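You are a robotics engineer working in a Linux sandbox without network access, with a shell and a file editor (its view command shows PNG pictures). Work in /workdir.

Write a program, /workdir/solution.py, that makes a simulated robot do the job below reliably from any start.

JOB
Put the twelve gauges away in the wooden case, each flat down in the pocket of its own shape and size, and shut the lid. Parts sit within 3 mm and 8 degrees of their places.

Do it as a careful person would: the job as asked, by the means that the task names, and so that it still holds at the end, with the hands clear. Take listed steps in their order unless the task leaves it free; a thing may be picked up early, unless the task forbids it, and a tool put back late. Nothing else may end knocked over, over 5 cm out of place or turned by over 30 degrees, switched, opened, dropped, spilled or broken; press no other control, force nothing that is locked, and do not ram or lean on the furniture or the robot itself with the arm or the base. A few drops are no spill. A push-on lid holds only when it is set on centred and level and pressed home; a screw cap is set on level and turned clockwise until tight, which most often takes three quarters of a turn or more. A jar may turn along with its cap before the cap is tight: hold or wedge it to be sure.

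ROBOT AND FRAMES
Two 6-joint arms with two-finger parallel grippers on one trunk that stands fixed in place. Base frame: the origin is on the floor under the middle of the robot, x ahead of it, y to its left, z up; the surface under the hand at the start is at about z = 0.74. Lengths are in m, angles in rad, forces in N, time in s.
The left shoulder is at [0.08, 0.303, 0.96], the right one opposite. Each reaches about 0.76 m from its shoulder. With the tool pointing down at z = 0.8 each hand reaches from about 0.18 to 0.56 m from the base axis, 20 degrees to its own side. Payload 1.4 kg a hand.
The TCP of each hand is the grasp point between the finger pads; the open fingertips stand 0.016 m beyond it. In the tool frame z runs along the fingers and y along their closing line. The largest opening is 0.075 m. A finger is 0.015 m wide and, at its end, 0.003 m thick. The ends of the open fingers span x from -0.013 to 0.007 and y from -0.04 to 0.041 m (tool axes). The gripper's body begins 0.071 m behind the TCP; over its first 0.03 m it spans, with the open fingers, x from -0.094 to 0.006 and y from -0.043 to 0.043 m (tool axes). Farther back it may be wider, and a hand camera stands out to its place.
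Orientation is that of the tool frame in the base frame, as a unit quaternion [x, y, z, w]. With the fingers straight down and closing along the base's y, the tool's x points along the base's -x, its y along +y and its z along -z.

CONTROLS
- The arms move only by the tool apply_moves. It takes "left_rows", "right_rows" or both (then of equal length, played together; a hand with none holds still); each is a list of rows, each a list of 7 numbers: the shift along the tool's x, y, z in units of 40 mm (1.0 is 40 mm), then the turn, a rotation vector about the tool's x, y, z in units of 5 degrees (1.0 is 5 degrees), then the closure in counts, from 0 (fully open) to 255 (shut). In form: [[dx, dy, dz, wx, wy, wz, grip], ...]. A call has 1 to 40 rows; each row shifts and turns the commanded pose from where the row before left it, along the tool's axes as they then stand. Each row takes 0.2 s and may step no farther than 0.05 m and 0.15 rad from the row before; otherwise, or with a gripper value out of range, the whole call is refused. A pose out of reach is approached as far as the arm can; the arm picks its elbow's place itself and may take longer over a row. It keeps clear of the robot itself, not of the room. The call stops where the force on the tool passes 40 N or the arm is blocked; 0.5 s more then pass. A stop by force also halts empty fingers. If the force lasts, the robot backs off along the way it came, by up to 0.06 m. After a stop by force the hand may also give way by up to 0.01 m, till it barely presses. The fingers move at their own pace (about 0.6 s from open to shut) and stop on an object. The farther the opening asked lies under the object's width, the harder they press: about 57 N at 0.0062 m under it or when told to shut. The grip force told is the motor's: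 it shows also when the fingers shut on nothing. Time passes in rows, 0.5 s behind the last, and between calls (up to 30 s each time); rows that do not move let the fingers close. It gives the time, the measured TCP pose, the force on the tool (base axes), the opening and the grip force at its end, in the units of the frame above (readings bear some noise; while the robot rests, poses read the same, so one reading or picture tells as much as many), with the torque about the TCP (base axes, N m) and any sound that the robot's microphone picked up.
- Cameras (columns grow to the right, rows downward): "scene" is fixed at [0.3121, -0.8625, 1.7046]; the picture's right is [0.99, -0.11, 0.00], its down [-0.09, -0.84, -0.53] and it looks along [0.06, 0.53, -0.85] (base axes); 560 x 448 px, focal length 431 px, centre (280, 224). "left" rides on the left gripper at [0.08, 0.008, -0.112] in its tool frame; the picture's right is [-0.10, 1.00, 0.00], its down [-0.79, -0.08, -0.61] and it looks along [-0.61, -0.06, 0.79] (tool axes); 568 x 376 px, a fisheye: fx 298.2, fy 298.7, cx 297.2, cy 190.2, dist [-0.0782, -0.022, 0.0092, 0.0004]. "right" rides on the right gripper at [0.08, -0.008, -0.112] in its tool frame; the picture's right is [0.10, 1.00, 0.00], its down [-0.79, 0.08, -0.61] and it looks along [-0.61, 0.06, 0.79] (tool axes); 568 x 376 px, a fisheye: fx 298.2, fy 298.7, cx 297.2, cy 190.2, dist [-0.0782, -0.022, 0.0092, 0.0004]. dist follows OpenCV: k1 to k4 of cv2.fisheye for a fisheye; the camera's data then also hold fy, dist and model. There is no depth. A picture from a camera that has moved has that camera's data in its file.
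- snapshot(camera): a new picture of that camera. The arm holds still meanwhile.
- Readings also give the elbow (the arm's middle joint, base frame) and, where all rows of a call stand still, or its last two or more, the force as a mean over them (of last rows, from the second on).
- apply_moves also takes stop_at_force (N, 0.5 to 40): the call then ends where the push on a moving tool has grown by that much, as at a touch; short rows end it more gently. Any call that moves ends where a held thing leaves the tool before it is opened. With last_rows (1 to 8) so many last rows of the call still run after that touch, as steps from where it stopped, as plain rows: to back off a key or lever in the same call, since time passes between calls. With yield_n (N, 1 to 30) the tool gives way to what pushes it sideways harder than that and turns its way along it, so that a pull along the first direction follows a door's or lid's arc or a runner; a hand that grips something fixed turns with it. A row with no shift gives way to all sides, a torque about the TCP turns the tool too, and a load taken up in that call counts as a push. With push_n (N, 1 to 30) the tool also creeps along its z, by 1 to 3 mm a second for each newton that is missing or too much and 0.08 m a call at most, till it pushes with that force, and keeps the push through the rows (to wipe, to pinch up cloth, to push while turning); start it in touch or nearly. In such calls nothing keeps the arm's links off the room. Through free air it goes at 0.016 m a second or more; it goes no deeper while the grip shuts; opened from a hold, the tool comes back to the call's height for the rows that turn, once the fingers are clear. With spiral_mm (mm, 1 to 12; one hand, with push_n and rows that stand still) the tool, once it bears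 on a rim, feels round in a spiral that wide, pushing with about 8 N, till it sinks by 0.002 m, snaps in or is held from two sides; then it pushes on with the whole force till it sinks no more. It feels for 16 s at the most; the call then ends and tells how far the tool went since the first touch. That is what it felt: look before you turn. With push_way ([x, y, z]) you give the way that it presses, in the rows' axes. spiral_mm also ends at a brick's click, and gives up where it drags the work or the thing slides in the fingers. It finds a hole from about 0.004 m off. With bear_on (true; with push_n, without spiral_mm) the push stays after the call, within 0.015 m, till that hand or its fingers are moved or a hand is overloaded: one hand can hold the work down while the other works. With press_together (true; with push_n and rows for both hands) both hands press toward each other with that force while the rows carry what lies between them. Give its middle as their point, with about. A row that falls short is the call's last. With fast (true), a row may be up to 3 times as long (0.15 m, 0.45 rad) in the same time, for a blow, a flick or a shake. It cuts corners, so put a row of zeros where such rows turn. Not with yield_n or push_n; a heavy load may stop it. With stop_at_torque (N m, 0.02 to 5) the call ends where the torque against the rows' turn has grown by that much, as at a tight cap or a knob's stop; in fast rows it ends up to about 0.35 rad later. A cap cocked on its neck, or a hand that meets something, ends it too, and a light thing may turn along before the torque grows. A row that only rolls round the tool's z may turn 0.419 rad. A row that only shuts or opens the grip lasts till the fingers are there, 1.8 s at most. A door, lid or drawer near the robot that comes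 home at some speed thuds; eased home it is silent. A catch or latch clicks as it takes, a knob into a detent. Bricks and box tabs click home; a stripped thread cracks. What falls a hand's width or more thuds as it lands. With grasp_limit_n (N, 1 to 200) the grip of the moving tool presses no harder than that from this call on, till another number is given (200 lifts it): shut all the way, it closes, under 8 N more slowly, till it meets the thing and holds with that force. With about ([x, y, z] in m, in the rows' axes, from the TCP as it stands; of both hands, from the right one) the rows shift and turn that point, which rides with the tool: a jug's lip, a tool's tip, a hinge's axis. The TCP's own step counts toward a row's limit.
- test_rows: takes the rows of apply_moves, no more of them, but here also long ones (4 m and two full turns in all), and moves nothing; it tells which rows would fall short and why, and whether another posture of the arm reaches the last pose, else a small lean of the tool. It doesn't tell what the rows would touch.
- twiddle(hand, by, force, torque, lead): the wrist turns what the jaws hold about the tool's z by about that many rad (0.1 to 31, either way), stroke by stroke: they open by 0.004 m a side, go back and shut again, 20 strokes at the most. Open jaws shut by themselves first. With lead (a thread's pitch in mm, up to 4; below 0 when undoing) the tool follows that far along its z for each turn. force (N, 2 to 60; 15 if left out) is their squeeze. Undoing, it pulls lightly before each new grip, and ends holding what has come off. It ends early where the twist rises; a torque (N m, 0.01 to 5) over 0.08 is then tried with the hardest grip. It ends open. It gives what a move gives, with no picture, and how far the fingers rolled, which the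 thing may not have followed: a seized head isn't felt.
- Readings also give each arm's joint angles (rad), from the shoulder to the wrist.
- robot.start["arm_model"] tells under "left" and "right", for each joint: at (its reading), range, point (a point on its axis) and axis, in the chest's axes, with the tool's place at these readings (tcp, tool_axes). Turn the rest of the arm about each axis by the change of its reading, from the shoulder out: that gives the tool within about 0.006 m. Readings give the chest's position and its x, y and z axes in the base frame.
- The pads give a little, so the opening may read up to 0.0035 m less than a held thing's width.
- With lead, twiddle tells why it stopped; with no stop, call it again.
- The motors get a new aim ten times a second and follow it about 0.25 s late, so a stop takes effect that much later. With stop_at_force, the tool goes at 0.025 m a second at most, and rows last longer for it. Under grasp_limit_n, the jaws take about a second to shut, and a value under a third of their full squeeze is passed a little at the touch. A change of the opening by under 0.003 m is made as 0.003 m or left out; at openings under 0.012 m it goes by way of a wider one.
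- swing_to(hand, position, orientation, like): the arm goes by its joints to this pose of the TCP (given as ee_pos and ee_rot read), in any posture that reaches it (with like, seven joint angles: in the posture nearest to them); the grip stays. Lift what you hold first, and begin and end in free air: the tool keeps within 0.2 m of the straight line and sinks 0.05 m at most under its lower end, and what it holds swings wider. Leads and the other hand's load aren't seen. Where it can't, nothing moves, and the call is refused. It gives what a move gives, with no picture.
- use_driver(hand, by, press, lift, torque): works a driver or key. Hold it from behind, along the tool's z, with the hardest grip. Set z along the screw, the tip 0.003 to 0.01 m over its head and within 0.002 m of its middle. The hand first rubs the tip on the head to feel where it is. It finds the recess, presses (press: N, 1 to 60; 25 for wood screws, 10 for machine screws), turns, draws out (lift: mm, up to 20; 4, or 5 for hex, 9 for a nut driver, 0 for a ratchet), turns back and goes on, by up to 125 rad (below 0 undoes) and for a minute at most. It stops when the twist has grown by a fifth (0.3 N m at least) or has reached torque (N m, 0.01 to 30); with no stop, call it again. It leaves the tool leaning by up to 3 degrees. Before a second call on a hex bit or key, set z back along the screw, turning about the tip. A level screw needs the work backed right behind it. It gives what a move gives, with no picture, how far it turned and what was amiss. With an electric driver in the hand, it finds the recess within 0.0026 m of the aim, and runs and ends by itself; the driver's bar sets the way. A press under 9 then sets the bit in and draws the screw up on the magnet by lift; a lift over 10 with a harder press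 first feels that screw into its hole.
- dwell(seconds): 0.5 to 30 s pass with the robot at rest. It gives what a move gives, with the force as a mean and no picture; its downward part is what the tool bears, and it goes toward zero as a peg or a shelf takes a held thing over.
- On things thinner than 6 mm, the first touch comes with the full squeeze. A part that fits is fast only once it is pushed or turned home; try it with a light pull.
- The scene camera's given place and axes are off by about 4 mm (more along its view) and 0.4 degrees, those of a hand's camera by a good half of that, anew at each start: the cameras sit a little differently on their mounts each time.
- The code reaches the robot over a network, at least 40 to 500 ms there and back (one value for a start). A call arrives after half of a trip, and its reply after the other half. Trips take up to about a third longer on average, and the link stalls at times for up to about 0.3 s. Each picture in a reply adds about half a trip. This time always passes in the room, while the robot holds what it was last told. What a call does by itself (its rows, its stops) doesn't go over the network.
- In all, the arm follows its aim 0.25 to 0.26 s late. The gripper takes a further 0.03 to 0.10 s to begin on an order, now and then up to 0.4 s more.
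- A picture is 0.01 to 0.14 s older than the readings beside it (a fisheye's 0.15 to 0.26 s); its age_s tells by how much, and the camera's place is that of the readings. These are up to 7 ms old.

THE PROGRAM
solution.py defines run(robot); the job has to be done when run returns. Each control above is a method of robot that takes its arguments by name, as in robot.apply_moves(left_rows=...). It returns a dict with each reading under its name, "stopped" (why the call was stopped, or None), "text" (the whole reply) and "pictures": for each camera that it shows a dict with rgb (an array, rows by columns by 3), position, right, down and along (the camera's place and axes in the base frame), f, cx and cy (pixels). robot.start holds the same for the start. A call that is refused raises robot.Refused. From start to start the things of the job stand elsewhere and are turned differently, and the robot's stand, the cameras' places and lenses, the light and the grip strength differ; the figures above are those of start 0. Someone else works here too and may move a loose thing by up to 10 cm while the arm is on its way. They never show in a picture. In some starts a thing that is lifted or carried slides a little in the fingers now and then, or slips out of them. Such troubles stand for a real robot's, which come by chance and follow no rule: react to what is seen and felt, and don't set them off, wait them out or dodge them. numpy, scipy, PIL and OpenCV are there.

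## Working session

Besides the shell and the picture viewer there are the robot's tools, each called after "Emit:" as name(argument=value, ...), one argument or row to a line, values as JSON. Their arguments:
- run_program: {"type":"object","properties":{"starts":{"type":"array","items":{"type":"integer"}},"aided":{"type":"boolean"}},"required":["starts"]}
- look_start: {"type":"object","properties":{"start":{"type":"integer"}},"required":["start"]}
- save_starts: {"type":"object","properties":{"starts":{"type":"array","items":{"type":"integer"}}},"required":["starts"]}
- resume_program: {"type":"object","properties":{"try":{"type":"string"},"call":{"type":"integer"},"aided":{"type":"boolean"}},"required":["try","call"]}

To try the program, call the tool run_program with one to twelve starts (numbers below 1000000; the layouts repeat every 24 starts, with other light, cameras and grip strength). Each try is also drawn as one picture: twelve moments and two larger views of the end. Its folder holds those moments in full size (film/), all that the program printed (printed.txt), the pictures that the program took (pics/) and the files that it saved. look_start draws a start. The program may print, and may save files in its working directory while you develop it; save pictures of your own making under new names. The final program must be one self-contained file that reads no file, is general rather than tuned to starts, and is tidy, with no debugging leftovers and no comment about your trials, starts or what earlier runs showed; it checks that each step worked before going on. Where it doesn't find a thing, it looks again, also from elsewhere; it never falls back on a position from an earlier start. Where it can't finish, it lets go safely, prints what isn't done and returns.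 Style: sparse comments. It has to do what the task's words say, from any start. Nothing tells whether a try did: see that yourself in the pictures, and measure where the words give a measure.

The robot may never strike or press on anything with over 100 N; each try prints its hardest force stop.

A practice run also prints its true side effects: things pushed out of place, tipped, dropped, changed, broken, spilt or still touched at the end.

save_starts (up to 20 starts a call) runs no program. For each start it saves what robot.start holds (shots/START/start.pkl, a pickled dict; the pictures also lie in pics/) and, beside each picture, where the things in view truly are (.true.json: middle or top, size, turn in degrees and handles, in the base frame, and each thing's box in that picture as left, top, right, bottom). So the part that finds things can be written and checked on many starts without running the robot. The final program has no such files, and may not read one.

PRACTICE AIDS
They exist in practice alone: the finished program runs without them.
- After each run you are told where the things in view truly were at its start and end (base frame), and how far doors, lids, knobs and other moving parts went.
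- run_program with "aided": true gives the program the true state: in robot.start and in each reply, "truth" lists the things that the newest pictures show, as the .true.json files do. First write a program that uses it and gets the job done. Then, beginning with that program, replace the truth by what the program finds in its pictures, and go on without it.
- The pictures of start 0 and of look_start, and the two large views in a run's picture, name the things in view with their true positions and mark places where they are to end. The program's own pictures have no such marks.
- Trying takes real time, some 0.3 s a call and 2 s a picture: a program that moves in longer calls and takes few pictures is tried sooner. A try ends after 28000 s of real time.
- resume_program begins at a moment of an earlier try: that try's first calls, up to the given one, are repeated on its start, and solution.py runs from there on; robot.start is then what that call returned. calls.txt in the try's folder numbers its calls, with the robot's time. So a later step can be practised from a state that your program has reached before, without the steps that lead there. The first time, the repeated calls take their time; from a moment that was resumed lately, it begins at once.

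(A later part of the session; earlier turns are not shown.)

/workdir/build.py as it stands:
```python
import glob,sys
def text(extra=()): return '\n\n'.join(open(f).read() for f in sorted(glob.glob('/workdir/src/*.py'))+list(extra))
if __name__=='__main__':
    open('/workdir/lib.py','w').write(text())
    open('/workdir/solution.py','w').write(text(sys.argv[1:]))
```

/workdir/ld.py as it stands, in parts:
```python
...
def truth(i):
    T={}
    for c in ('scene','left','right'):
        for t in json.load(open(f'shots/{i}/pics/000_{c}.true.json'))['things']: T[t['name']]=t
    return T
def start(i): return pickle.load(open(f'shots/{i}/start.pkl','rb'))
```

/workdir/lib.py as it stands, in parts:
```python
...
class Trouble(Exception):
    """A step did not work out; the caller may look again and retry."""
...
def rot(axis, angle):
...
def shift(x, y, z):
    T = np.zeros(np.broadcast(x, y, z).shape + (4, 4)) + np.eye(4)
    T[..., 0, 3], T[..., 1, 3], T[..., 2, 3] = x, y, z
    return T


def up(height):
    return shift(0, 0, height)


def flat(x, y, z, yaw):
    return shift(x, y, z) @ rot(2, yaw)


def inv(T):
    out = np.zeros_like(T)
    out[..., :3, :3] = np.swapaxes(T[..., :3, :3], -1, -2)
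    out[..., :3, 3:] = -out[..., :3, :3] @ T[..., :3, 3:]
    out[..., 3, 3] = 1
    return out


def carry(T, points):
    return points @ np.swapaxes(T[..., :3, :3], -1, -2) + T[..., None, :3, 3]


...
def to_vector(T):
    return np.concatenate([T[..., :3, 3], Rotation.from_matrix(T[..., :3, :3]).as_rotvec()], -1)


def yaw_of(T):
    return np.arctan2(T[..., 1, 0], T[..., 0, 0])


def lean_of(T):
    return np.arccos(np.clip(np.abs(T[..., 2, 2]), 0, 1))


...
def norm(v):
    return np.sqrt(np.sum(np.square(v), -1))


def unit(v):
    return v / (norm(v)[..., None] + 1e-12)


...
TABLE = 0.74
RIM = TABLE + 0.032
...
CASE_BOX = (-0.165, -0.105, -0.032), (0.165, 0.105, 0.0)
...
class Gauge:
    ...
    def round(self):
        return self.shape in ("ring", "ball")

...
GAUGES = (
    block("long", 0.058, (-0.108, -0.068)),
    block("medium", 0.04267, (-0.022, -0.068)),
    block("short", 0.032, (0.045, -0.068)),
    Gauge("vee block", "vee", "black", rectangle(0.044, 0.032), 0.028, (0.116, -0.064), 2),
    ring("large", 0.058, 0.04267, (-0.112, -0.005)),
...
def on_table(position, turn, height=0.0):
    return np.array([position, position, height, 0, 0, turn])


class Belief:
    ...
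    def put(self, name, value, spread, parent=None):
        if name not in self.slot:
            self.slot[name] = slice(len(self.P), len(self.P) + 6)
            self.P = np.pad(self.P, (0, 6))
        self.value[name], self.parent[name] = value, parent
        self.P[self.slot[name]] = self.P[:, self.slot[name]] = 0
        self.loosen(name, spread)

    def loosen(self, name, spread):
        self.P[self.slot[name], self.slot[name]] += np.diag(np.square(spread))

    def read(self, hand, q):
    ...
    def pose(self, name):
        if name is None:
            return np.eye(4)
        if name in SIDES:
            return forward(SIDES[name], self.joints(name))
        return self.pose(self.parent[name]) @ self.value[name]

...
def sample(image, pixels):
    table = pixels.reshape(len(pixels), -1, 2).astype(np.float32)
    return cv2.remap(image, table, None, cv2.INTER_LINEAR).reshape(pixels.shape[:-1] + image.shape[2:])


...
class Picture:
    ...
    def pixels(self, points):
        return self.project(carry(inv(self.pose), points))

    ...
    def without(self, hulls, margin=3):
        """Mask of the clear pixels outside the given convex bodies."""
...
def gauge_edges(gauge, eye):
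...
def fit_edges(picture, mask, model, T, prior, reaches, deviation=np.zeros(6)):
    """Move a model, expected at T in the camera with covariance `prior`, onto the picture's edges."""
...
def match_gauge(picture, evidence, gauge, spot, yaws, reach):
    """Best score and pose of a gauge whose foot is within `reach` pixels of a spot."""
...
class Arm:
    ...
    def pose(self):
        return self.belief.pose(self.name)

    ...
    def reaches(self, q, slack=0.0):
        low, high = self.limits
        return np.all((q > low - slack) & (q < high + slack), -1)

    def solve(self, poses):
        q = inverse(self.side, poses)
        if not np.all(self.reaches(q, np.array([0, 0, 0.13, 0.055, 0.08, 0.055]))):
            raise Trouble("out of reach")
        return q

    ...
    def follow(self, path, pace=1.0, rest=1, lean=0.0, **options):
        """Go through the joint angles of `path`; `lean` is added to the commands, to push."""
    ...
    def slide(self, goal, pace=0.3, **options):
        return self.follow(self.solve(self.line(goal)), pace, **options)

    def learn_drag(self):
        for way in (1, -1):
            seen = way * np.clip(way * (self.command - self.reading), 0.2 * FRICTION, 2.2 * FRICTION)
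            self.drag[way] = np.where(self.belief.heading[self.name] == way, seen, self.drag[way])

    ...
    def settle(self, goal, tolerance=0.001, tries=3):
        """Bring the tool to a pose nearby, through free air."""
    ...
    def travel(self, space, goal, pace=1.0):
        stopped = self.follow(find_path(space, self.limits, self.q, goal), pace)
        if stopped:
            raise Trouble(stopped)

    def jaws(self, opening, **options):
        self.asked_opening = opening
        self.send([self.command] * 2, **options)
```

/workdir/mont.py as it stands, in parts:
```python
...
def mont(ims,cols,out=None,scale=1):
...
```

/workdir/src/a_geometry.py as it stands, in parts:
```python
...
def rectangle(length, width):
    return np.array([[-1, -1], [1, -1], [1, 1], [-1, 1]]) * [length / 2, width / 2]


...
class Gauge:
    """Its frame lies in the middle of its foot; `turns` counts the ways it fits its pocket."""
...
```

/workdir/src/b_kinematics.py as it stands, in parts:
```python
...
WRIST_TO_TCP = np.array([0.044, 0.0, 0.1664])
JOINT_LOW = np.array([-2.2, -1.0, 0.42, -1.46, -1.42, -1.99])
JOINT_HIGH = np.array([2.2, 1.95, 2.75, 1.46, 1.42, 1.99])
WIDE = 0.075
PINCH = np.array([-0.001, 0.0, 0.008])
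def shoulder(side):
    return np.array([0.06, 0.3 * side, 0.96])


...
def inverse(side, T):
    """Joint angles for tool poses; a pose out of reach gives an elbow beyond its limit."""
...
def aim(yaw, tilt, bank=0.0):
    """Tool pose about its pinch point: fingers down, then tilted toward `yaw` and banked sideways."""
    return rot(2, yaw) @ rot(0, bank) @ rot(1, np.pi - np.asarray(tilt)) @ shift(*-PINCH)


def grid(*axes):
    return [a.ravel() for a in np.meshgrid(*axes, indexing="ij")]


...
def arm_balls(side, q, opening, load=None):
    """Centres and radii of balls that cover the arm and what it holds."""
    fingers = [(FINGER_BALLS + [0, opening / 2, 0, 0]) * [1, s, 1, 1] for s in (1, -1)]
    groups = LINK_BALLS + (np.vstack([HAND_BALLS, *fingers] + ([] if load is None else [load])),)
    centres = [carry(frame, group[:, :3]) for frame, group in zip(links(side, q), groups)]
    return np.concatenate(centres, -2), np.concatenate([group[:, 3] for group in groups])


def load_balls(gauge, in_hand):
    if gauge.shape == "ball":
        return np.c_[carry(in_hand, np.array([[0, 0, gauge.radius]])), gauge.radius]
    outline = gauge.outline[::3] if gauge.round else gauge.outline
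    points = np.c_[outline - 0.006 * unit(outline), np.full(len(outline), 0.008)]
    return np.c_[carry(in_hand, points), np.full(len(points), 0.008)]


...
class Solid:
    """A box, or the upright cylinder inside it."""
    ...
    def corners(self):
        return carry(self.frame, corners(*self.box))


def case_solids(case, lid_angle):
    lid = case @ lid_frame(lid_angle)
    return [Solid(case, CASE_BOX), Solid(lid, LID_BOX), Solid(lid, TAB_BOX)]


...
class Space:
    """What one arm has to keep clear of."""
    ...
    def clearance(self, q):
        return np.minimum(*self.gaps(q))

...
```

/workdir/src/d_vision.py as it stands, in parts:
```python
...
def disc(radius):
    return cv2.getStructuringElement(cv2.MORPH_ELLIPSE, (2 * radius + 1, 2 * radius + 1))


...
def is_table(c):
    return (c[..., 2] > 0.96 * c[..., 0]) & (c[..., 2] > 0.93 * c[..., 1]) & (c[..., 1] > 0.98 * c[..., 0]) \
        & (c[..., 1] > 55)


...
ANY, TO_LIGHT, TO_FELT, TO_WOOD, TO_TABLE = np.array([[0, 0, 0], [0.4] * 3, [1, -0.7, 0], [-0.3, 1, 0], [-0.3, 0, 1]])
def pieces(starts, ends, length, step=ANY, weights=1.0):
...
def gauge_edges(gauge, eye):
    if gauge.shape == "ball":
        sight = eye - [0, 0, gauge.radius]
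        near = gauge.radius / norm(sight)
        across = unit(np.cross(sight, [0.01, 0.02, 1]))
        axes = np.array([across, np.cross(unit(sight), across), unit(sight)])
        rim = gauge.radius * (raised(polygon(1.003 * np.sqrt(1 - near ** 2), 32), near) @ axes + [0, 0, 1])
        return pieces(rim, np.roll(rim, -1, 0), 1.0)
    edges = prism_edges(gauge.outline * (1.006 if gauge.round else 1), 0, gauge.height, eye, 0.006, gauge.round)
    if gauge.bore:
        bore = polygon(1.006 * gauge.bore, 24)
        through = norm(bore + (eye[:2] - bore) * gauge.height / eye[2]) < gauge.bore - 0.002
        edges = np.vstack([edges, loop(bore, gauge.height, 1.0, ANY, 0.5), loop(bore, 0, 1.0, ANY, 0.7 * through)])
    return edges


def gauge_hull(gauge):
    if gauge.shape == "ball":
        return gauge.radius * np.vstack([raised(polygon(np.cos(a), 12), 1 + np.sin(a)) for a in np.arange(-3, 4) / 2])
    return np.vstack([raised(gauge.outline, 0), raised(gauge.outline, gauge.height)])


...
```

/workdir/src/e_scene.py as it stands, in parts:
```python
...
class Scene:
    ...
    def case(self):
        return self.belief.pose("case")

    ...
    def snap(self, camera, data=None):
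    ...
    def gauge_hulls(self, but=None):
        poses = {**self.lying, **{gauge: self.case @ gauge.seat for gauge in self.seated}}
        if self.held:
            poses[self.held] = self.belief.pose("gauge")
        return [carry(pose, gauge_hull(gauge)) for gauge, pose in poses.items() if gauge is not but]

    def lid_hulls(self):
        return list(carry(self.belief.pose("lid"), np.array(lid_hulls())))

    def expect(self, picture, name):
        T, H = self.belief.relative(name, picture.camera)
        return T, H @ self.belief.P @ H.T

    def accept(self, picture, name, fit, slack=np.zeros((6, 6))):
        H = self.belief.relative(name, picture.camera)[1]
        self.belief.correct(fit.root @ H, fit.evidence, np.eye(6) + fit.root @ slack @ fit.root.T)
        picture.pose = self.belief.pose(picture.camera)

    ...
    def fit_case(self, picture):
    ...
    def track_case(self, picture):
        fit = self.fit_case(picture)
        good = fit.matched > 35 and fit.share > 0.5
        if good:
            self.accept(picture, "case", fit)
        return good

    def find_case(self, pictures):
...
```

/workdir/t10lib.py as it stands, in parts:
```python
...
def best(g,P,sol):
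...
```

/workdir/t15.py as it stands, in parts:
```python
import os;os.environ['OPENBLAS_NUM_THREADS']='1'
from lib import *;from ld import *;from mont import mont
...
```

```bash
cd /workdir && python3 - <<'E'
s=open('src/b_kinematics.py').read()
s=s.replace("JOINT_LOW = np.array([-2.2, -1.0, 0.42, -1.46, -1.42, -1.99])","JOINT_LOW = np.array([-1.7, -0.8, 0.42, -1.47, -1.42, -1.99])").replace("JOINT_HIGH = np.array([2.2, 1.95, 2.75, 1.46, 1.42, 1.99])","JOINT_HIGH = np.array([1.7, 1.95, 2.75, 1.47, 1.42, 1.99])")
open('src/b_kinematics.py','w').write(s)
E
cat >> src/e_scene.py <<'E'

    def fit_gauge(self, picture, gauge, reaches=(5, 3, 2, 1.5), doubt=np.zeros(6)):
        hulls = []
        if not self.held:
            hulls = self.gauge_hulls(gauge) + self.lid_hulls() + [Solid(self.case, CASE_BOX).corners()]
            hulls = in_front(picture, hulls, self.belief.pose("gauge")[:3, 3])
        T, prior = self.expect(picture, "gauge")
        return fit_edges(picture, picture.without(hulls), functools.partial(gauge_edges, gauge), T,
                         prior + np.diag(np.square(doubt)), reaches)

    def accept_gauge(self, picture, fit):
        sight = inv(self.expect(picture, "gauge")[0])[:3, 3]
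        slack = np.diag(np.square([0.0002] * 3 + [0.012] * 3))
        slack[:3, :3] += 0.02 ** 2 * np.outer(sight, sight)
        self.accept(picture, "gauge", fit, slack)

    def track_gauge(self, picture, gauge, reaches=(5, 3, 2, 1.5)):
        fit = self.fit_gauge(picture, gauge, reaches)
        good = fit.share > 0.5 and fit.matched > 5
        if good:
            self.accept_gauge(picture, fit)
        return good

    def look(self, arm):
        picture = self.snap(arm.name)
        self.track_case(picture)
        if self.held:
            self.belief.loosen("gauge", [0.0002] * 3 + [0.003] * 3)
            self.track_gauge(picture, self.held)
        return picture

    def solids(self, but=None):
        poses = {**self.lying, **{gauge: self.case @ gauge.seat for gauge in self.seated}}
        return case_solids(self.case, self.lid_angle) + [
            Solid(pose, gauge.box, gauge.round) for gauge, pose in poses.items() if gauge is not but]


def in_front(picture, hulls, point):
    eye = picture.pose[:3, 3]
    sight = np.linspace(point + [0, 0, 0.012], eye, 30)[:, :2].astype(np.float32)
    return [hull for hull in hulls if np.argmax(
        [cv2.pointPolygonTest(cv2.convexHull(hull[:, :2].astype(np.float32)), p, True) for p in sight[:3]]) > 0]
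E
cat > src/g_handling.py <<'E'
# ---------------------------------------------------------------- handling gauges

PARKED = np.array([0.35, -0.35, 1.95, 1.25, 0.0, 0.0])


@functools.cache
def grasps(gauge):
    """Tool poses in the gauge's frame, the widths they close on, and which are alike by its symmetry."""
    count = {1: 2, 2: 4}.get(gauge.turns, gauge.turns)
    sphere = gauge.shape == "ball"
    index, tilt, bank = grid(np.arange(count), np.arange(-36, 65, 4), [-30, -15, 0, 15, 30] if sphere else [0])
    yaw = index * 2 * np.pi / count + (np.pi / 6 if count == 6 else 0)
    pinch = shift(gauge.balance, 0, gauge.radius if sphere else 0.0205)
    widths = np.ptp(gauge.outline @ [-np.sin(yaw), np.cos(yaw)], axis=0)
    kinds = (index % (count // gauge.turns) * 1000 + tilt) * (not sphere)
    return pinch @ aim(yaw, np.radians(tilt), np.radians(bank)), widths.round(4), kinds


def strain(arm, q):
    low, high = arm.limits
    return np.exp(-np.minimum(q - low, high - q).clip(0) / 0.08).sum(-1) + 0.3 * q[..., 4] ** 2 + 0.1 * q[..., 5] ** 2


def grasp_costs(arm, gauge, pose, solids, spare):
    """Cost of each grasp of a gauge at a pose; infinite where the arm cannot take it."""
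    tools, widths, _ = grasps(gauge)
    tools = pose @ tools
    q, above = inverse(arm.side, tools), inverse(arm.side, up(0.02) @ tools)
    possible = arm.reaches(q) & arm.reaches(above, 0.03)
    costs = np.full(len(tools), np.inf)
    for width in np.unique(widths[possible]):
        some = possible & (widths == width)
        space = Space(arm.side, solids, min(WIDE, width + spare))
        gap = np.minimum(space.clearance(q[some]), space.clearance(above[some]) + 0.004)
        costs[some] = np.where(gap > 0, 4 * np.exp(-gap.clip(0) / 0.003), np.inf)
    return costs + strain(arm, q) + (lean_of(tools) / (0.8 if gauge.shape == "ball" else 0.45)) ** 2


class Hands:
    def __init__(self, scene):
        self.scene, self.belief, self.arms = scene, scene.belief, list(scene.arms.values())

    def other(self, arm):
        return self.arms[arm is self.arms[0]]

    def space(self, arm, but=None):
        other, held = self.other(arm), self.scene.held
        load = load_balls(held, self.belief.value["gauge"]) if held and self.belief.parent["gauge"] == arm.name else None
        return Space(arm.side, self.scene.solids(but), max(arm.opening, arm.asked_opening), load,
                     arm_balls(other.side, other.q, other.opening))

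    def park(self, arm):
        goal = PARKED * [arm.side, 1, 1, 1, 1, 1]
        if np.abs(arm.q - goal).max() > 0.1:
            arm.travel(self.space(arm), goal)

    def go(self, arm, pose, pace=1.0):
        self.park(self.other(arm))
        arm.travel(self.space(arm), arm.solve(pose), pace)

    def way_out(self, arm, tool, distance, but=None):
        """The shift by which the tool best leaves a pose, or comes to it."""
        back = -tool[:3, 2]
        ways = unit(np.array([[0, 0, 1], back + [0, 0, 1], back, back - [0, 0, 0.35], [1, 0, 0.6]]))
        moves = shift(*(distance * ways).T)
        q = inverse(arm.side, moves @ tool)
        gaps = np.minimum(self.space(arm, but).clearance(q), 0.012)
        return moves[np.argmax(gaps + arm.reaches(q, 0.03) - 0.0005 * np.arange(len(ways)))]

    def pick(self, arm, gauge, index):
        scene, belief = self.scene, self.belief
        grasp, width, _ = (column[index] for column in grasps(gauge))
        belief.put("gauge", scene.lying[gauge], on_table(0.005, 0 if gauge.round else 0.12))
        away = self.way_out(arm, scene.lying[gauge] @ grasp, 0.03 + gauge.height / 2, gauge)
        arm.asked_opening = WIDE
        self.go(arm, away @ scene.lying[gauge] @ grasp)
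        if not scene.track_gauge(scene.look(arm), gauge, (14, 10, 7, 5, 3, 2, 1.5)):
            raise Trouble(f"the {gauge.name} is not where it was")
        arm.asked_opening = min(WIDE, width + 0.022)
        target = up(0.004) @ belief.pose("gauge") @ grasp
        arm.follow(arm.solve(np.array([shift(*u * away[:3, 3]) @ target for u in (0.75, 0.5, 0.25, 0)])), 0.35)
        arm.learn_drag()
        if not scene.track_gauge(scene.look(arm), gauge):
            raise Trouble(f"the {gauge.name} has moved")
        arm.settle(belief.pose("gauge") @ grasp, 0.0012)
        arm.jaws(0)
        if not -0.005 < arm.opening - width < 0.002:
            raise Trouble(f"the grip on the {gauge.name} is not its width")
        belief.put("gauge", clamped(inv(arm.pose) @ belief.pose("gauge"), grasp),
                   [0.001, 0.001, 0.0012] + [0.015 * (gauge.shape != "ball")] * 2 + [0.012 * (not gauge.round)], arm.name)
        scene.held = gauge
        del scene.lying[gauge]
        arm.follow(arm.solve(np.array([up(0.008) @ arm.pose, away @ arm.pose])), 0.4)
        scene.look(arm)

    def insert(self, arm, gauge, index):
        scene, belief = self.scene, self.belief
        planned = grasps(gauge)[0][index]
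        turn = rot(2, np.round(yaw_of(planned @ belief.value["gauge"]) * gauge.turns / (2 * np.pi)) * 2 * np.pi / gauge.turns)
        if gauge.shape == "ball":
            centre = (belief.value["gauge"] @ up(gauge.radius))[:3, 3]
            belief.put("gauge", shift(*centre - PINCH) @ inv(planned), [0.001] * 3 + [0] * 3, arm.name)

        def tool(height):
            return scene.case @ gauge.seat @ up(height) @ turn @ inv(belief.value["gauge"])

        def offset():
            return to_vector(inv(scene.case @ gauge.seat) @ belief.pose("gauge") @ inv(turn))

        self.go(arm, tool(gauge.depth + 0.018), 0.8)
        scene.look(arm)
        for attempt in range(4):
            for _ in range(4):
                arm.settle(tool(gauge.depth + 0.004), 0.0004, 4)
                log('  settled', offset() * 1e3)
                scene.look(arm)
                log('  looked ', offset() * 1e3)
                if norm(offset()[:2]) < 0.0006 and abs(offset()[5]) < 0.015:
                    break
            arm.slide(tool(gauge.depth - 0.007), 0.08)
            log('  down   ', offset() * 1e3, (arm.command - arm.reading) * 1e3)
            scene.look(arm)
            log('  looked ', offset() * 1e3)
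            if offset()[2] < gauge.depth - 0.0035:
                break
        arm.slide(tool(0.0), 0.1)
        log('  home   ', offset() * 1e3, (arm.command - arm.reading) * 1e3)
        arm.jaws(arm.opening + 0.009)
        scene.held = None
        scene.seated.add(gauge)
        arm.slide(self.way_out(arm, arm.pose, 0.035, gauge) @ arm.pose, 0.4)
        scene.look(arm)
E
cat > dev/hook.py <<'E'
import pickle as _pk, copy as _copy, time as _time, traceback as _tb, os as _os
cv2.setNumThreads(1)
np.set_printoptions(linewidth=220,suppress=True,precision=1)
_LOG=[None,0.0,0,None]
def log(*a):
    if _LOG[0] is None: _LOG[0]=open('log.txt','w')
    print('%6.1f'%_LOG[1],*a,file=_LOG[0],flush=True)
class Spy:
    def __init__(s,robot):
        s.r=robot;s.start=robot.start;s.Refused=robot.Refused;s.truth={};s.n=0;s.f=open('calls.pkl','wb');s.see(robot.start);_LOG[3]=s;_pk.dump(('start',{},robot.start),s.f)
    def see(s,r):
        for t in r.get('truth') or []: s.truth[t['name']]=t
        if 't' in r: _LOG[1]=r['t']
    def __getattr__(s,k):
        def f(**kw):
            s.n+=1
            try: r=getattr(s.r,k)(**kw)
            except s.Refused as e: log('REFUSED',k,str(e)[:200]);raise
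            s.see(r);s.last=r;_pk.dump((k,kw,{a:b for a,b in r.items() if a!='pictures'}),s.f);s.f.flush()
            if r.get('stopped'): log('STOPPED call',s.n,r['stopped'])
            for l in r['text'].split('\n'):
                if k!='snapshot' and l and not l.startswith(('t:','left_','right_','chest','left joints','right joints')): log('TEXT',l[:200])
            return r
        return f
_snap=Scene.snap
def _spysnap(self,camera,data=None):
    data=data or self.robot.snapshot(camera=camera)['pictures'][camera]
    _LOG[2]+=1;_os.makedirs('st',exist_ok=True)
    r=self.robot;self.robot=None
    for a in self.arms.values(): a.robot=None
    _pk.dump(dict(cam=camera,data=data,truth=dict(r.truth),call=r.n,belief=vars(self.belief),arms={n:{k:v for k,v in vars(a).items() if k!='belief'} for n,a in self.arms.items()},
        lying={g.name:p for g,p in self.lying.items()},seated=[g.name for g in self.seated],held=self.held and self.held.name,mounts=self.mounts,ff=dict(self.finger_fits)),open('st/%03d.pkl'%_LOG[2],'wb'))
    self.robot=r
    for a in self.arms.values(): a.robot=r
    log('   pic',_LOG[2],camera,'call',r.n)
    return _snap(self,camera,data)
Scene.snap=_spysnap
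_acc=Scene.accept
def _spyacc(self,picture,name,fit,*a):
    log('     fit',name,'%d/%d'%(fit.matched,fit.visible),fit.deviation*1e3);return _acc(self,picture,name,fit,*a)
Scene.accept=_spyacc
def true_pose(g):
    t=_LOG[3].truth.get(g.name)
    return t and flat(*t['centre'][:2],t['centre'][2]-g.height/2,np.radians(t['yaw'])*(not g.round))
def true_case():
    c=_LOG[3].truth['gauge case'];return flat(*c['centre'][:2],RIM,np.radians(c['yaw']))
E
cat > dev/r1.py <<'E'
def run(robot):
    robot=Spy(robot);S=Scene(robot);H=Hands(S)
    S.find_case([S.snap(c,robot.start['pictures'][c]) for c in('scene','left','right')])
    def known():
        for g in GAUGES:
            if g not in S.seated and true_pose(g) is not None:
                P=true_pose(g);P[2,3]=TABLE if P[2,3]<TABLE+.003 else P[2,3];S.lying[g]=P
    known()
    for a in H.arms: H.park(a)
    S.track_case(S.snap('scene'))
    for a in H.arms:
        for sw,r,z,t in ((.35,.3,.92,.1),(.2,.45,.92,.5),(-.2,.42,.9,.3),(-.25,.25,.92,0),(-.8,.3,.92,0),(-.6,.4,.88,.3)):
            T=flat(*shoulder(a.side)[:2],0,sw*a.side)@shift(r,0,z)@aim(0,t)
            if a.reaches(inverse(a.side,T)) and H.space(a).clearance(inverse(a.side,T)[None])[0]>.03: H.go(a,T);S.look(a)
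    log('case err',to_vector(inv(true_case())@S.case)*1e3)
    fails={}
    while True:
        known();best=(25,)
        for g in S.lying:
            if fails.get(g,0)>1: continue
            sol=S.solids(g);low=[Solid(up(-.012)@S.case,CASE_BOX)]+sol[1:];k=grasps(g)[2]
            for a in H.arms:
                c1=grasp_costs(a,g,S.lying[g],sol,.018)
                if not np.isfinite(c1.min()): continue
                c2=grasp_costs(a,g,S.case@g.seat,low,.008);i=np.flatnonzero(c1<99);j=np.flatnonzero(c2<99)
                if not len(j): continue
                C=c1[i,None]+c2[j]+99*(k[i,None]!=k[j]);m,n=np.unravel_index(C.argmin(),C.shape)
                if C.min()+(a is H.arms[0])*2<best[0]: best=(C.min()+(a is H.arms[0])*2,g,a,i[m],j[n])
        if len(best)==1: break
        c,g,a,i,j=best;log('==',g.name,a.name,'%.1f'%c,grasps(g)[2][i],'cpu %.0f'%_time.process_time())
        try:
            H.pick(a,g,i);log('  width %.1f'%(a.opening*1e3));H.insert(a,g,j);log('  TRUE',to_vector(inv(true_case()@g.seat)@true_pose(g))[:3]*1e3,robot.truth[g.name]['tilt'])
        except Trouble as e:
            log('TROUBLE',e);fails[g]=fails.get(g,0)+1
            if S.held: break
            a.jaws(min(WIDE,a.opening+.02))
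    print(len(S.seated),'cpu',_time.process_time())
E
python3 build.py dev/hook.py dev/r1.py
```

```text
(no output)
```

Emit:
run_program(
  starts=[7,10,18],
  aided=true,
)

```text
start 7: the program crashed; ended at 45 s after 26 calls; force stops 0; side effects: g vee is still touched; picture: runs/008_start7/film.png
truly, at the start (base frame, m): gauge case middle [0.464, -0.075, 0.756], turned -100.0 degrees; long gauge block middle [0.325, 0.137, 0.752], turned -180.0 degrees; medium gauge block middle [0.518, -0.353, 0.752], turned -168.0 degrees; short gauge block middle [0.442, 0.383, 0.752], turned -101.0 degrees; vee block middle [0.262, -0.022, 0.754], turned 54.0 degrees; large ring gauge middle [0.402, -0.334, 0.752], turned 39.0 degrees; medium ring gauge middle [0.375, 0.253, 0.752], turned 41.0 degrees; small ring gauge middle [0.288, -0.414, 0.752], turned -58.0 degrees; hexagon gauge middle [0.297, 0.218, 0.752], turned 113.0 degrees; angle gauge middle [0.26, -0.232, 0.752], turned 20.0 degrees; large master sphere middle [0.369, 0.377, 0.761], turned 93.0 degrees; medium master sphere middle [0.224, 0.255, 0.757], turned -33.0 degrees; small master sphere middle [0.311, 0.333, 0.754], turned -107.0 degrees; sphere rest middle [0.48, 0.216, 0.746], turned -90.0 degrees
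truly, at the end (base frame, m): gauge case middle [0.464, -0.075, 0.756], turned -100.0 degrees; long gauge block middle [0.325, 0.137, 0.752], turned -180.0 degrees; medium gauge block middle [0.518, -0.353, 0.752], turned -168.0 degrees; short gauge block middle [0.442, 0.383, 0.752], turned -101.0 degrees; vee block middle [0.262, -0.022, 0.754], turned 54.0 degrees; large ring gauge middle [0.402, -0.334, 0.752], turned 39.0 degrees; medium ring gauge middle [0.375, 0.253, 0.752], turned 41.0 degrees; small ring gauge middle [0.288, -0.414, 0.752], turned -58.0 degrees; hexagon gauge middle [0.297, 0.218, 0.752], turned 113.0 degrees; angle gauge middle [0.26, -0.232, 0.752], turned 20.0 degrees; large master sphere middle [0.369, 0.377, 0.761], turned 93.0 degrees; medium master sphere middle [0.224, 0.255, 0.757], turned -33.0 degrees; small master sphere middle [0.311, 0.333, 0.754], turned -107.0 degrees; sphere rest middle [0.48, 0.216, 0.746], turned -90.0 degrees; gauge case lid middle [0.632, -0.106, 0.863], turned to 112.0 degrees (shut 0.0, open 112.0)
truly, parts that move: gauge case lid turns from 0 (shut) to 112 (open) degrees: 112 at the start, 112 to 112 on the way, 112 at the end
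Traceback (most recent call last):
  File "solution.py", line 1377, in run
    H.pick(a,g,i);log('  width %.1f'%(a.opening*1e3));H.insert(a,g,j);log('  TRUE',to_vector(inv(true_case()@g.seat)@true_pose(g))[:3]*1e3,robot.truth[g.name]['tilt'])
    ~~~~~~^^^^^^^
  File "solution.py", line 1252, in pick
    belief.put("gauge", clamped(inv(arm.pose) @ belief.pose("gauge"), grasp),
                        ^^^^^^^
NameError: name 'clamped' is not defined

start 10: the program crashed; ended at 37 s after 18 calls; force stops 0; side effects: g vee is still touched; picture: runs/008_start10/film.png
truly, at the start (base frame, m): gauge case middle [0.338, 0.145, 0.756], turned -85.0 degrees; long gauge block middle [0.554, 0.467, 0.752], turned 94.0 degrees; medium gauge block middle [0.463, -0.112, 0.752], turned -159.0 degrees; short gauge block middle [0.326, 0.616, 0.752], turned 169.0 degrees; vee block middle [0.327, -0.107, 0.754], turned 47.0 degrees; large ring gauge middle [0.235, -0.109, 0.752], turned 39.0 degrees; medium ring gauge middle [0.207, 0.367, 0.752], turned -124.0 degrees; small ring gauge middle [0.35, -0.208, 0.752], turned 127.0 degrees; hexagon gauge middle [0.192, 0.554, 0.752], turned -25.0 degrees; angle gauge middle [0.465, -0.267, 0.752], turned -84.0 degrees; large master sphere middle [0.308, 0.464, 0.761], turned -160.0 degrees; medium master sphere middle [0.482, 0.595, 0.757], turned 71.0 degrees; small master sphere middle [0.622, 0.302, 0.754], turned 154.0 degrees; sphere rest middle [0.43, 0.466, 0.746], turned -90.0 degrees; gauge case lid middle [0.508, 0.161, 0.863], turned to 112.0 degrees (shut 0.0, open 112.0)
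truly, at the end (base frame, m): gauge case middle [0.338, 0.145, 0.756], turned -85.0 degrees; long gauge block middle [0.554, 0.467, 0.752], turned 94.0 degrees; medium gauge block middle [0.463, -0.112, 0.752], turned -159.0 degrees; short gauge block middle [0.326, 0.616, 0.752], turned 169.0 degrees; vee block middle [0.327, -0.107, 0.754], turned 47.0 degrees; large ring gauge middle [0.235, -0.109, 0.752], turned 39.0 degrees; medium ring gauge middle [0.207, 0.367, 0.752], turned -124.0 degrees; small ring gauge middle [0.35, -0.208, 0.752], turned 127.0 degrees; hexagon gauge middle [0.192, 0.554, 0.752], turned -25.0 degrees; angle gauge middle [0.465, -0.267, 0.752], turned -84.0 degrees; large master sphere middle [0.308, 0.464, 0.761], turned -160.0 degrees; medium master sphere middle [0.482, 0.595, 0.757], turned 71.0 degrees; small master sphere middle [0.622, 0.302, 0.754], turned 154.0 degrees; gauge case lid middle [0.508, 0.161, 0.863], turned to 112.0 degrees (shut 0.0, open 112.0); sphere rest middle [0.43, 0.466, 0.746], turned -90.0 degrees
truly, parts that move: gauge case lid turns from 0 (shut) to 112 (open) degrees: 112 at the start, 112 to 112 on the way, 112 at the end
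Traceback (most recent call last):
  File "solution.py", line 1377, in run
    H.pick(a,g,i);log('  width %.1f'%(a.opening*1e3));H.insert(a,g,j);log('  TRUE',to_vector(inv(true_case()@g.seat)@true_pose(g))[:3]*1e3,robot.truth[g.name]['tilt'])
    ~~~~~~^^^^^^^
  File "solution.py", line 1252, in pick
    belief.put("gauge", clamped(inv(arm.pose) @ belief.pose("gauge"), grasp),
                        ^^^^^^^
NameError: name 'clamped' is not defined

start 18: the program crashed; ended at 73 s after 37 calls; force stops 0; side effects: g vee is still touched; picture: runs/008_start18/film.png
truly, at the start (base frame, m): gauge case middle [0.465, 0.061, 0.756], turned -81.0 degrees; long gauge block middle [0.456, 0.343, 0.752], turned -3.0 degrees; medium gauge block middle [0.486, -0.279, 0.752], turned -13.0 degrees; short gauge block middle [0.35, 0.528, 0.752], turned 73.0 degrees; vee block middle [0.398, -0.214, 0.754], turned -127.0 degrees; large ring gauge middle [0.598, -0.205, 0.752], turned 21.0 degrees; medium ring gauge middle [0.341, 0.433, 0.752], turned 156.0 degrees; small ring gauge middle [0.508, -0.202, 0.752], turned -102.0 degrees; hexagon gauge middle [0.542, 0.5, 0.752], turned 75.0 degrees; angle gauge middle [0.358, -0.366, 0.752], turned 111.0 degrees; large master sphere middle [0.365, 0.292, 0.761], turned 105.0 degrees; medium master sphere middle [0.504, 0.351, 0.757], turned -51.0 degrees; small master sphere middle [0.409, 0.498, 0.754], turned -64.0 degrees; sphere rest middle [0.565, 0.344, 0.746], turned -103.0 degrees; gauge case lid middle [0.634, 0.089, 0.863], turned to 112.0 degrees (shut 0.0, open 112.0)
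truly, at the end (base frame, m): gauge case middle [0.465, 0.061, 0.756], turned -81.0 degrees; long gauge block middle [0.456, 0.343, 0.752], turned -3.0 degrees; medium gauge block middle [0.399, -0.283, 0.752], turned -15.0 degrees; short gauge block middle [0.35, 0.528, 0.752], turned 73.0 degrees; vee block middle [0.398, -0.214, 0.754], turned -127.0 degrees; large ring gauge middle [0.598, -0.205, 0.752], turned 21.0 degrees; medium ring gauge middle [0.341, 0.433, 0.752], turned 156.0 degrees; small ring gauge middle [0.508, -0.202, 0.752], turned -102.0 degrees; hexagon gauge middle [0.542, 0.5, 0.752], turned 75.0 degrees; angle gauge middle [0.358, -0.366, 0.752], turned 111.0 degrees; large master sphere middle [0.365, 0.292, 0.761], turned 105.0 degrees; medium master sphere middle [0.504, 0.351, 0.757], turned -51.0 degrees; small master sphere middle [0.409, 0.498, 0.754], turned -64.0 degrees; gauge case lid middle [0.634, 0.089, 0.863], turned to 112.0 degrees (shut 0.0, open 112.0); sphere rest middle [0.565, 0.344, 0.746], turned -103.0 degrees
truly, parts that move: gauge case lid turns from 0 (shut) to 112 (open) degrees: 112 at the start, 112 to 112 on the way, 112 at the end
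Traceback (most recent call last):
  File "solution.py", line 1377, in run
    H.pick(a,g,i);log('  width %.1f'%(a.opening*1e3));H.insert(a,g,j);log('  TRUE',to_vector(inv(true_case()@g.seat)@true_pose(g))[:3]*1e3,robot.truth[g.name]['tilt'])
    ~~~~~~^^^^^^^
  File "solution.py", line 1252, in pick
    belief.put("gauge", clamped(inv(arm.pose) @ belief.pose("gauge"), grasp),
                        ^^^^^^^
NameError: name 'clamped' is not defined
```

```bash
cd /workdir && cat > build.py <<'E'
import glob,sys,symtable,builtins
def text(extra=()): return '\n\n'.join(open(f).read() for f in sorted(glob.glob('/workdir/src/*.py'))+list(extra))
def check(src):
    top=symtable.symtable(src,'s','exec');known={s.get_name() for s in top.get_symbols() if s.is_assigned() or s.is_imported() or s.is_namespace()}|set(dir(builtins));used=set()
    def walk(t):
        for s in t.get_symbols():
            if s.is_global() and s.is_referenced():
                used.add(s.get_name())
                if s.get_name() not in known: print('UNDEFINED',s.get_name(),'in',t.get_name())
        for c in t.get_children(): walk(c)
    walk(top);return known-set(dir(builtins))-used
if __name__=='__main__':
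    open('/workdir/lib.py','w').write(text())
    s=text(sys.argv[1:]);check(s);open('/workdir/solution.py','w').write(s)
E
cat runs/008_start7/log.txt | cut -c1-150; tail -12 runs/008_start18/log.txt; grep -c . runs/008_start18/calls.txt; grep TEXT runs/008*/log.txt | head -5
```

```text
   0.0    pic 1 scene call 0
   0.0    pic 2 left call 0
   0.0      fit left 26/26 [ 0.7 -1.4 -2.3 -0.1  0.7  1.9]
   0.0    pic 3 right call 0
   0.0      fit right 26/26 [-4.1 -0.9 -1.5  0.8 -3.1  1. ]
   0.0      fit case 402/424 [-0.1 21.1  0.6  3.8 -2.5 68. ]
   0.0      fit case 357/404 [ -1.2 -33.1 -21.6 -62.7  10.  -21.4]
   0.0      fit case 379/425 [  5.9 -28.3 -15.2  -4.  -25.5  37.4]
   6.2    pic 4 scene call 3
   6.2      fit case 458/480 [ 0.  -0.1 -0.3 -0.3 -0.4  0.4]
   8.6    pic 5 left call 5
   8.6      fit left 26/26 [-0.   0.   0.   0.   0.7  0. ]
   8.6      fit case 153/164 [-1.6 -0.3 -5.5 -8.5  0.9  3.3]
  11.4    pic 6 left call 7
  11.4      fit case 173/198 [ 1.3  1.6  3.2  4.8 -1.9 -1.3]
  16.2    pic 7 right call 10
  16.2      fit right 25/26 [-0.   0.   0.  -0.3  0.1  0.2]
  16.2      fit case 286/320 [-2.1 -1.2  1.1  3.   2.9  3.2]
  19.0    pic 8 right call 12
  19.0      fit case 213/257 [-7.3 -2.   1.6  0.8  8.   0.1]
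  19.0 case err [  2.4  -3.9   0.    0.    0.  -20.9]
  19.0 == small ring gauge right 0.2 0 cpu 5
  24.7    pic 9 right call 14
  24.7      fit case 82/101 [ 1.1  0.4 -0.6  2.1 -1.1 -1.7]
  24.7 TROUBLE the small ring gauge is not where it was
  26.1 == small ring gauge right 0.2 0 cpu 8
  29.7    pic 10 right call 17
  29.7      fit case 80/102 [ 0.4 -0.4 -1.  -0.9 -1.4 -0. ]
  29.7 TROUBLE the small ring gauge is not where it was
  31.1 == vee block right 0.3 0 cpu 11
  37.9    pic 11 right call 20
  37.9      fit case 207/250 [-3.5 -2.3 -1.6 -2.8  9.8 -1.5]
  37.9      fit gauge 32/36 [ -2.6   6.7   0.1   0.2   0.  -11.8]
  40.2    pic 12 right call 22
  40.2      fit case 190/246 [-2.   0.2  1.  -0.4  6.5  3.2]
  40.2      fit gauge 31/36 [0.2 0.3 0.2 0.4 0.2 2. ]
  51.1 TROUBLE the small ring gauge is not where it was
  53.1 == vee block right 0.5 992 cpu 14
  58.2    pic 14 right call 28
  58.2      fit case 130/150 [ 0.  -1.4  0.8  0.   1.4  1.3]
  58.2 TROUBLE the vee block is not where it was
  60.1 == vee block right 0.5 992 cpu 17
  63.6    pic 15 right call 31
  63.6      fit case 134/157 [ 0.1  0.5  0.   0.6  0.1 -1.7]
  63.6      fit gauge 32/37 [ 7.7 -6.5 -0.3  0.1  0.9 -3.2]
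  66.7    pic 16 right call 33
  66.7      fit case 78/97 [-0.4  0.1  0.3  2.1 -0.4  1.1]
  66.7      fit gauge 31/37 [-0.3  0.1 -0.4  0.6  1.2 -2.3]
37
```

```bash
cd /workdir && cat > dv.py <<'E'
import os;os.environ['OPENBLAS_NUM_THREADS']='1'
from lib import *;from mont import mont
import pickle,glob,sys,time
cv2.setNumThreads(1);np.set_printoptions(linewidth=200,suppress=True,precision=1)
BY={g.name:g for g in GAUGES}
try: BY[REST.name]=REST
except NameError: pass
class R: pass
def load(run,k):
    """scene state just before picture k of a run, and the picture"""
    d=pickle.load(open(f'runs/{run}/st/{k:03d}.pkl','rb'));r=R();r.start=pickle.load(open(f'runs/{run}/calls.pkl','rb'))[2];S=Scene(r)
    vars(S.belief).update(d['belief'])
    for n,a in S.arms.items(): vars(a).update(d['arms'][n])
    S.lying={BY[n]:p for n,p in d['lying'].items()};S.seated={BY[n] for n in d['seated']};S.held=BY.get(d['held']);S.finger_fits=d['ff'];S.d=d
    return S,S.snap(d['cam'],d['data'])
def tpose(d,g):
    t=d['truth'].get(g.name);return t and flat(*t['centre'][:2],t['centre'][2]-g.height/2,np.radians(t['yaw'])*(not g.round))
def crop(p,P,g,half=70,z=4,draw=True,gamma=.6):
    c=p.pixels((P@up(g.height/2))[None,:3,3])[0];M=np.array([[z,0,z*(half-c[0])],[0,z,z*(half-c[1])]])
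    im=cv2.warpAffine((255*(p.rgb/255)**gamma).astype(np.uint8),M,(int(2*half*z),)*2,flags=cv2.INTER_CUBIC)[...,::-1].copy()
    if draw:
        for q in p.pixels(carry(P,gauge_edges(g,(inv(P)@p.pose)[:3,3])[:,:3])): cv2.circle(im,np.round(M@[*q,1]).astype(int),1,(0,255,0),-1)
    return im
def npics(run): return len(glob.glob(f'runs/{run}/st/*.pkl'))
if __name__=='__main__':
    ims=[]
    for a in sys.argv[1:]:
        if '_' in a: run=a;continue
        S,p=load(run,int(a));im=p.rgb.astype(np.uint8)[...,::-1].copy();cv2.putText(im,run+' '+a,(4,14),0,.45,(0,255,255));ims.append(im)
    mont(ims,min(3,len(ims)),'v/m.png')
E
python3 - <<'E'
from dv import *
ims=[]
for run in('008_start7','008_start10','008_start18'):
    for k in(npics(run)-1,npics(run)):
        S,p=load(run,k);g=BY['vee block'];S.track_case(p);S.track_gauge(p,g,(14,10,7,5,3,2,1.5));ims.append(crop(p,S.belief.pose('gauge'),g,half=65,z=3.5))
mont(ims,3,'v/m.png')
E
```

```text
(no output)
```

View /workdir/v/m.png

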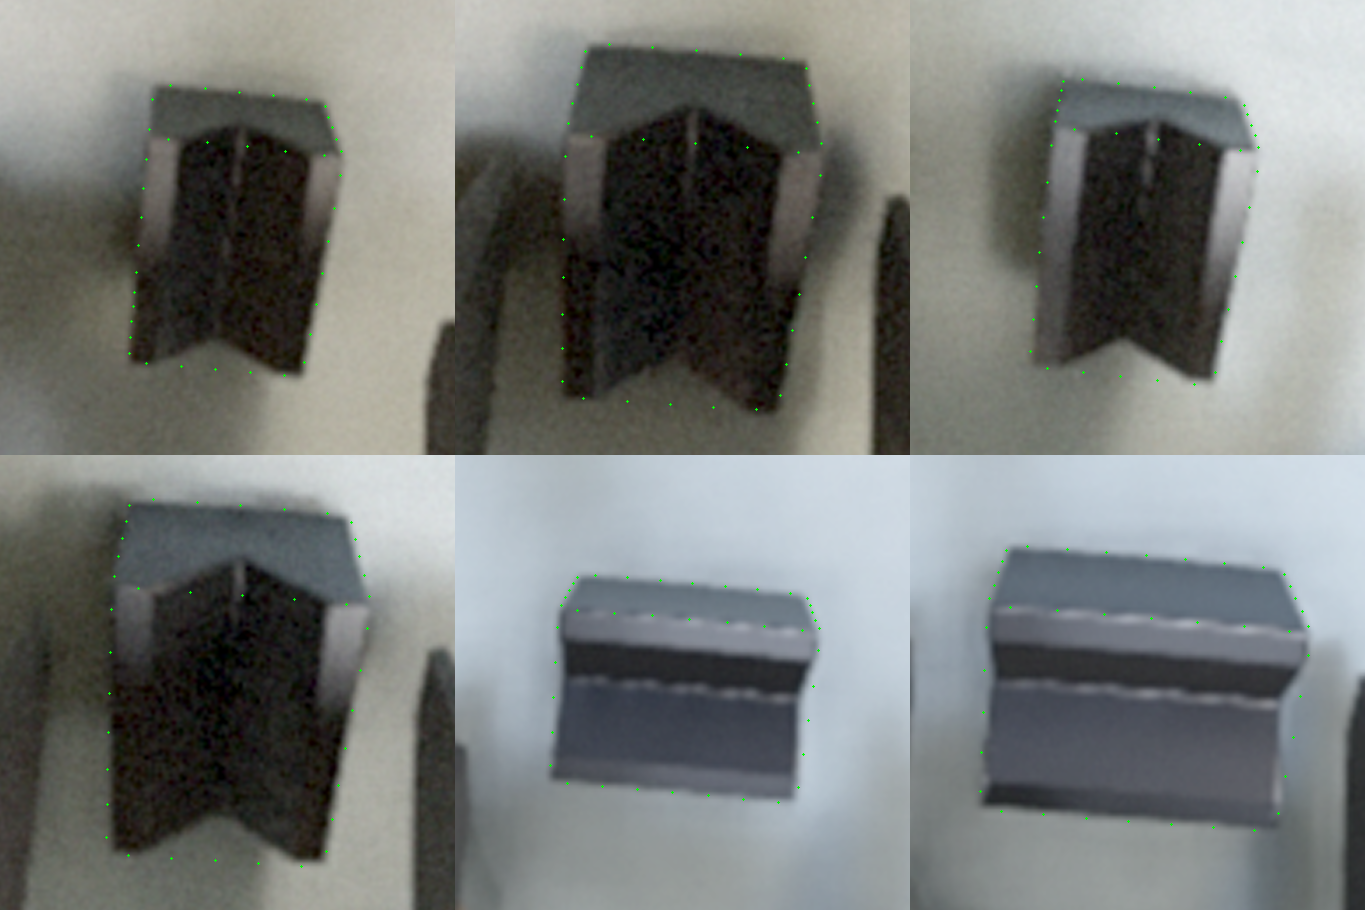

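```bash
cd /workdir && python3 - <<'E'
s=open('src/d_vision.py').read()
s=s.replace('''    if gauge.bore:
        bore =''','''    if gauge.shape == "vee":
        groove = np.array([[[x, y, 0.028], [x, 0, 0.0172]] for x in (-0.022, 0.022) for y in (-0.011, 0.011)])
        open_to_eye = eye[2] - 0.0172 > np.sign(groove[:, 0, 1]) * eye[1]
        edges = np.vstack([edges[(edges[:, 2] < 0.0279) | (np.abs(edges[:, 1]) > 0.011)],
                           pieces(groove[:, 0], groove[:, 1], 0.006, ANY, 0.7 * open_to_eye)])
    if gauge.bore:
        bore =''')
open('src/d_vision.py','w').write(s)
s=open('src/e_scene.py').read()
s=s[:s.index("\n\ndef in_front")]
s=s.replace('''            hulls = in_front(picture, hulls, self.belief.pose("gauge")[:3, 3])
''','''            eye = picture.pose[:3, 3]
            hulls = [hull for hull in hulls if norm(hull - eye).min() < norm(self.belief.pose("gauge")[:3, 3] - eye)]
''')
open('src/e_scene.py','w').write(s)
s=open('src/a_geometry.py').read()
s+='REST = Gauge("sphere rest", "prism", "black", rectangle(0.17, 0.044), 0.012, None, 2)\n'
open('src/a_geometry.py','w').write(s)
E
python3 build.py; cat > t17.py <<'E'
from dv import *;from ld import *;from t10lib import alltruth
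rows=[]
for i in range(40):
    r=R();r.start=start(i);S=Scene(r);P=[S.snap(c,r.start['pictures'][c]) for c in('scene','left','right')];S.find_case(P);T=dict(truth=truth(i))
    for p in P:
        if S.fit_case(p).share<.6: continue
        p.pose=S.belief.pose(p.camera);mask=p.without(S.lid_hulls()+[Solid(S.case,CASE_BOX).corners()]);ev=((p.edges[1]-.4)*mask).astype(np.float32)
        tab=is_table(p.rgb)&(mask>0);tc=np.median(p.rgb[tab],0)
        for g in GAUGES+(REST,):
            Q=tpose(T,g)
            if Q is None: continue
            c=T['truth']['gauge case'];Q=S.case@inv(flat(*c['centre'][:2],RIM,np.radians(c['yaw'])))@Q
            sc,Q2,L=match_gauge(p,ev,g,Q[:3,3],[yaw_of(Q)],8)
            ins=cv2.fillConvexPoly(np.zeros_like(mask),cv2.convexHull(p.pixels(carry(Q2,gauge_hull(g))).round().astype(np.int32)),1);ins=cv2.erode(ins,disc(1))>0
            if ins.sum()<30 or mask[ins].mean()<.8: continue
            c=p.rgb[ins]/tc;v=c.mean(1);y=(c[:,0]-c[:,2])/(c[:,0]+.05)
            rows.append((g.name,p.camera[0]=='s',sc/L,*np.percentile(v,[25,50]),*np.percentile(y,[30,60])))
np.set_printoptions(precision=2)
print('score/len | v25 | v50 | y30 | y60   (pct 1,10,50,90,99)')
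for g in GAUGES+(REST,):
    A=np.array([r[2:] for r in rows if r[0]==g.name]);print(g.name[:14].ljust(14),len(A),*np.percentile(A,[1,10,50,90,99],axis=0).T)
E
python3 t17.py
```

```text
UNDEFINED clamped in pick
UNDEFINED log in insert
score/len | v25 | v50 | y30 | y60   (pct 1,10,50,90,99)
long gauge blo 97 [0.05 0.14 0.31 0.39 0.44] [0.44 0.54 0.68 1.12 1.31] [0.49 0.6  0.84 1.32 1.58] [-0.11 -0.05  0.03  0.12  0.19] [0.01 0.06 0.13 0.2  0.24]
medium gauge b 83 [0.13 0.17 0.28 0.34 0.43] [0.4  0.49 0.56 0.74 1.2 ] [0.44 0.53 0.62 1.31 1.69] [-0.16 -0.1  -0.03  0.1   0.17] [-0.02  0.02  0.14  0.21  0.25]
short gauge bl 89 [-0.    0.17  0.26  0.38  0.43] [0.34 0.48 0.63 0.8  1.22] [0.4  0.58 0.76 1.33 1.57] [-0.12 -0.08  0.01  0.1   0.16] [-0.    0.06  0.12  0.22  0.27]
vee block      91 [0.07 0.14 0.24 0.35 0.41] [nan nan nan nan nan] [nan nan nan nan nan] [nan nan nan nan nan] [nan nan nan nan nan]
large ring gau 71 [0.09 0.13 0.23 0.34 0.43] [nan nan nan nan nan] [nan nan nan nan nan] [nan nan nan nan nan] [nan nan nan nan nan]
medium ring ga 92 [-0.    0.16  0.27  0.38  0.44] [nan nan nan nan nan] [nan nan nan nan nan] [nan nan nan nan nan] [nan nan nan nan nan]
small ring gau 85 [0.1  0.15 0.22 0.33 0.38] [nan nan nan nan nan] [nan nan nan nan nan] [nan nan nan nan nan] [nan nan nan nan nan]
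hexagon gauge  87 [0.04 0.13 0.29 0.37 0.43] [0.42 0.54 0.66 1.38 1.65] [0.53 0.62 0.9  1.49 1.67] [-0.12 -0.08  0.03  0.14  0.19] [0.04 0.09 0.14 0.22 0.28]
angle gauge    89 [0.08 0.14 0.24 0.36 0.41] [nan nan nan nan nan] [nan nan nan nan nan] [nan nan nan nan nan] [nan nan nan nan nan]
large master s 90 [-0.05  0.01  0.11  0.29  0.48] [nan nan nan nan nan] [nan nan nan nan nan] [nan nan nan nan nan] [nan nan nan nan nan]
medium master  78 [0.02 0.13 0.22 0.38 0.46] [nan nan nan nan nan] [nan nan nan nan nan] [nan nan nan nan nan] [nan nan nan nan nan]
small master s 95 [0.12 0.26 0.36 0.42 0.47] [0.28 0.31 0.37 0.43 0.58] [0.32 0.35 0.43 0.51 0.65] [0.37 0.49 0.61 0.7  0.73] [0.48 0.66 0.79 0.84 0.85]
sphere rest    72 [0.09 0.21 0.35 0.46 0.5 ] [nan nan nan nan nan] [nan nan nan nan nan] [nan nan nan nan nan] [nan nan nan nan nan]
numpy/_core/fromnumeric.py:3860: RuntimeWarning: Mean of empty slice.
  return _methods._mean(a, axis=axis, dtype=dtype,
numpy/_core/_methods.py:136: RuntimeWarning: invalid value encountered in divide
  ret = um.true_divide(
```

```bash
cd /workdir && cat > t18.py <<'E'
from dv import *;from ld import *
ims=[];C=[]
pts=np.stack(grid(np.arange(.25,.65,.01),np.arange(-.5,.5,.01),[TABLE]),-1)
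for i in range(40):
    r=R();r.start=start(i);S=Scene(r);P=[S.snap(c,r.start['pictures'][c]) for c in('scene','left','right')];T=dict(truth=truth(i))
    for p in P:
        px=p.pixels(pts)[None];c=sample(cv2.blur(p.rgb,(5,5)),px)[sample(p.clear,px)>0];c=c[c[:,2]>np.median(c[:,2])];m=np.median(c,0)
        sig=1.48*np.median(np.abs(sample(p.rgb-cv2.blur(p.rgb,(5,5)),px.round())[sample(p.clear,px)>0]))
        C.append([m[0]/m[1],m[2]/m[1],m[1],sig])
    if i%4: continue
    S.find_case(P)
    for p in P[:2]:
        p.pose=S.belief.pose(p.camera);g=GAUGES[9];Q=tpose(T,g)
        if Q is None or len(ims)>=32: continue
        c=T['truth']['gauge case'];Q=S.case@inv(flat(*c['centre'][:2],RIM,np.radians(c['yaw'])))@Q
        sc,Q2,L=match_gauge(p,((p.edges[1]-.4)*p.clear).astype(np.float32),g,Q[:3,3],[0],8)
        ims.append(crop(p,Q2,g,half=26,z=3.5,gamma=1));cv2.putText(ims[-1],'%.2f'%(sc/L),(2,12),0,.45,(0,0,255));o=p.rgb;p.rgb=np.dstack([p.edges[1].max(0)*255]*3);ims.append(crop(p,Q2,g,half=26,z=3.5,gamma=1));p.rgb=o
np.set_printoptions(precision=2);print(np.percentile(C,[0,5,50,95,100],axis=0))
mont(ims,8,'v/m.png')
E
python3 t18.py
```

```text
[[  0.8    0.92 111.5    1.01]
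 [  0.88   0.96 139.2    1.18]
 [  0.94   1.03 174.2    2.1 ]
 [  1.     1.07 207.54   3.38]
 [  1.17   1.11 221.95   4.14]]
```

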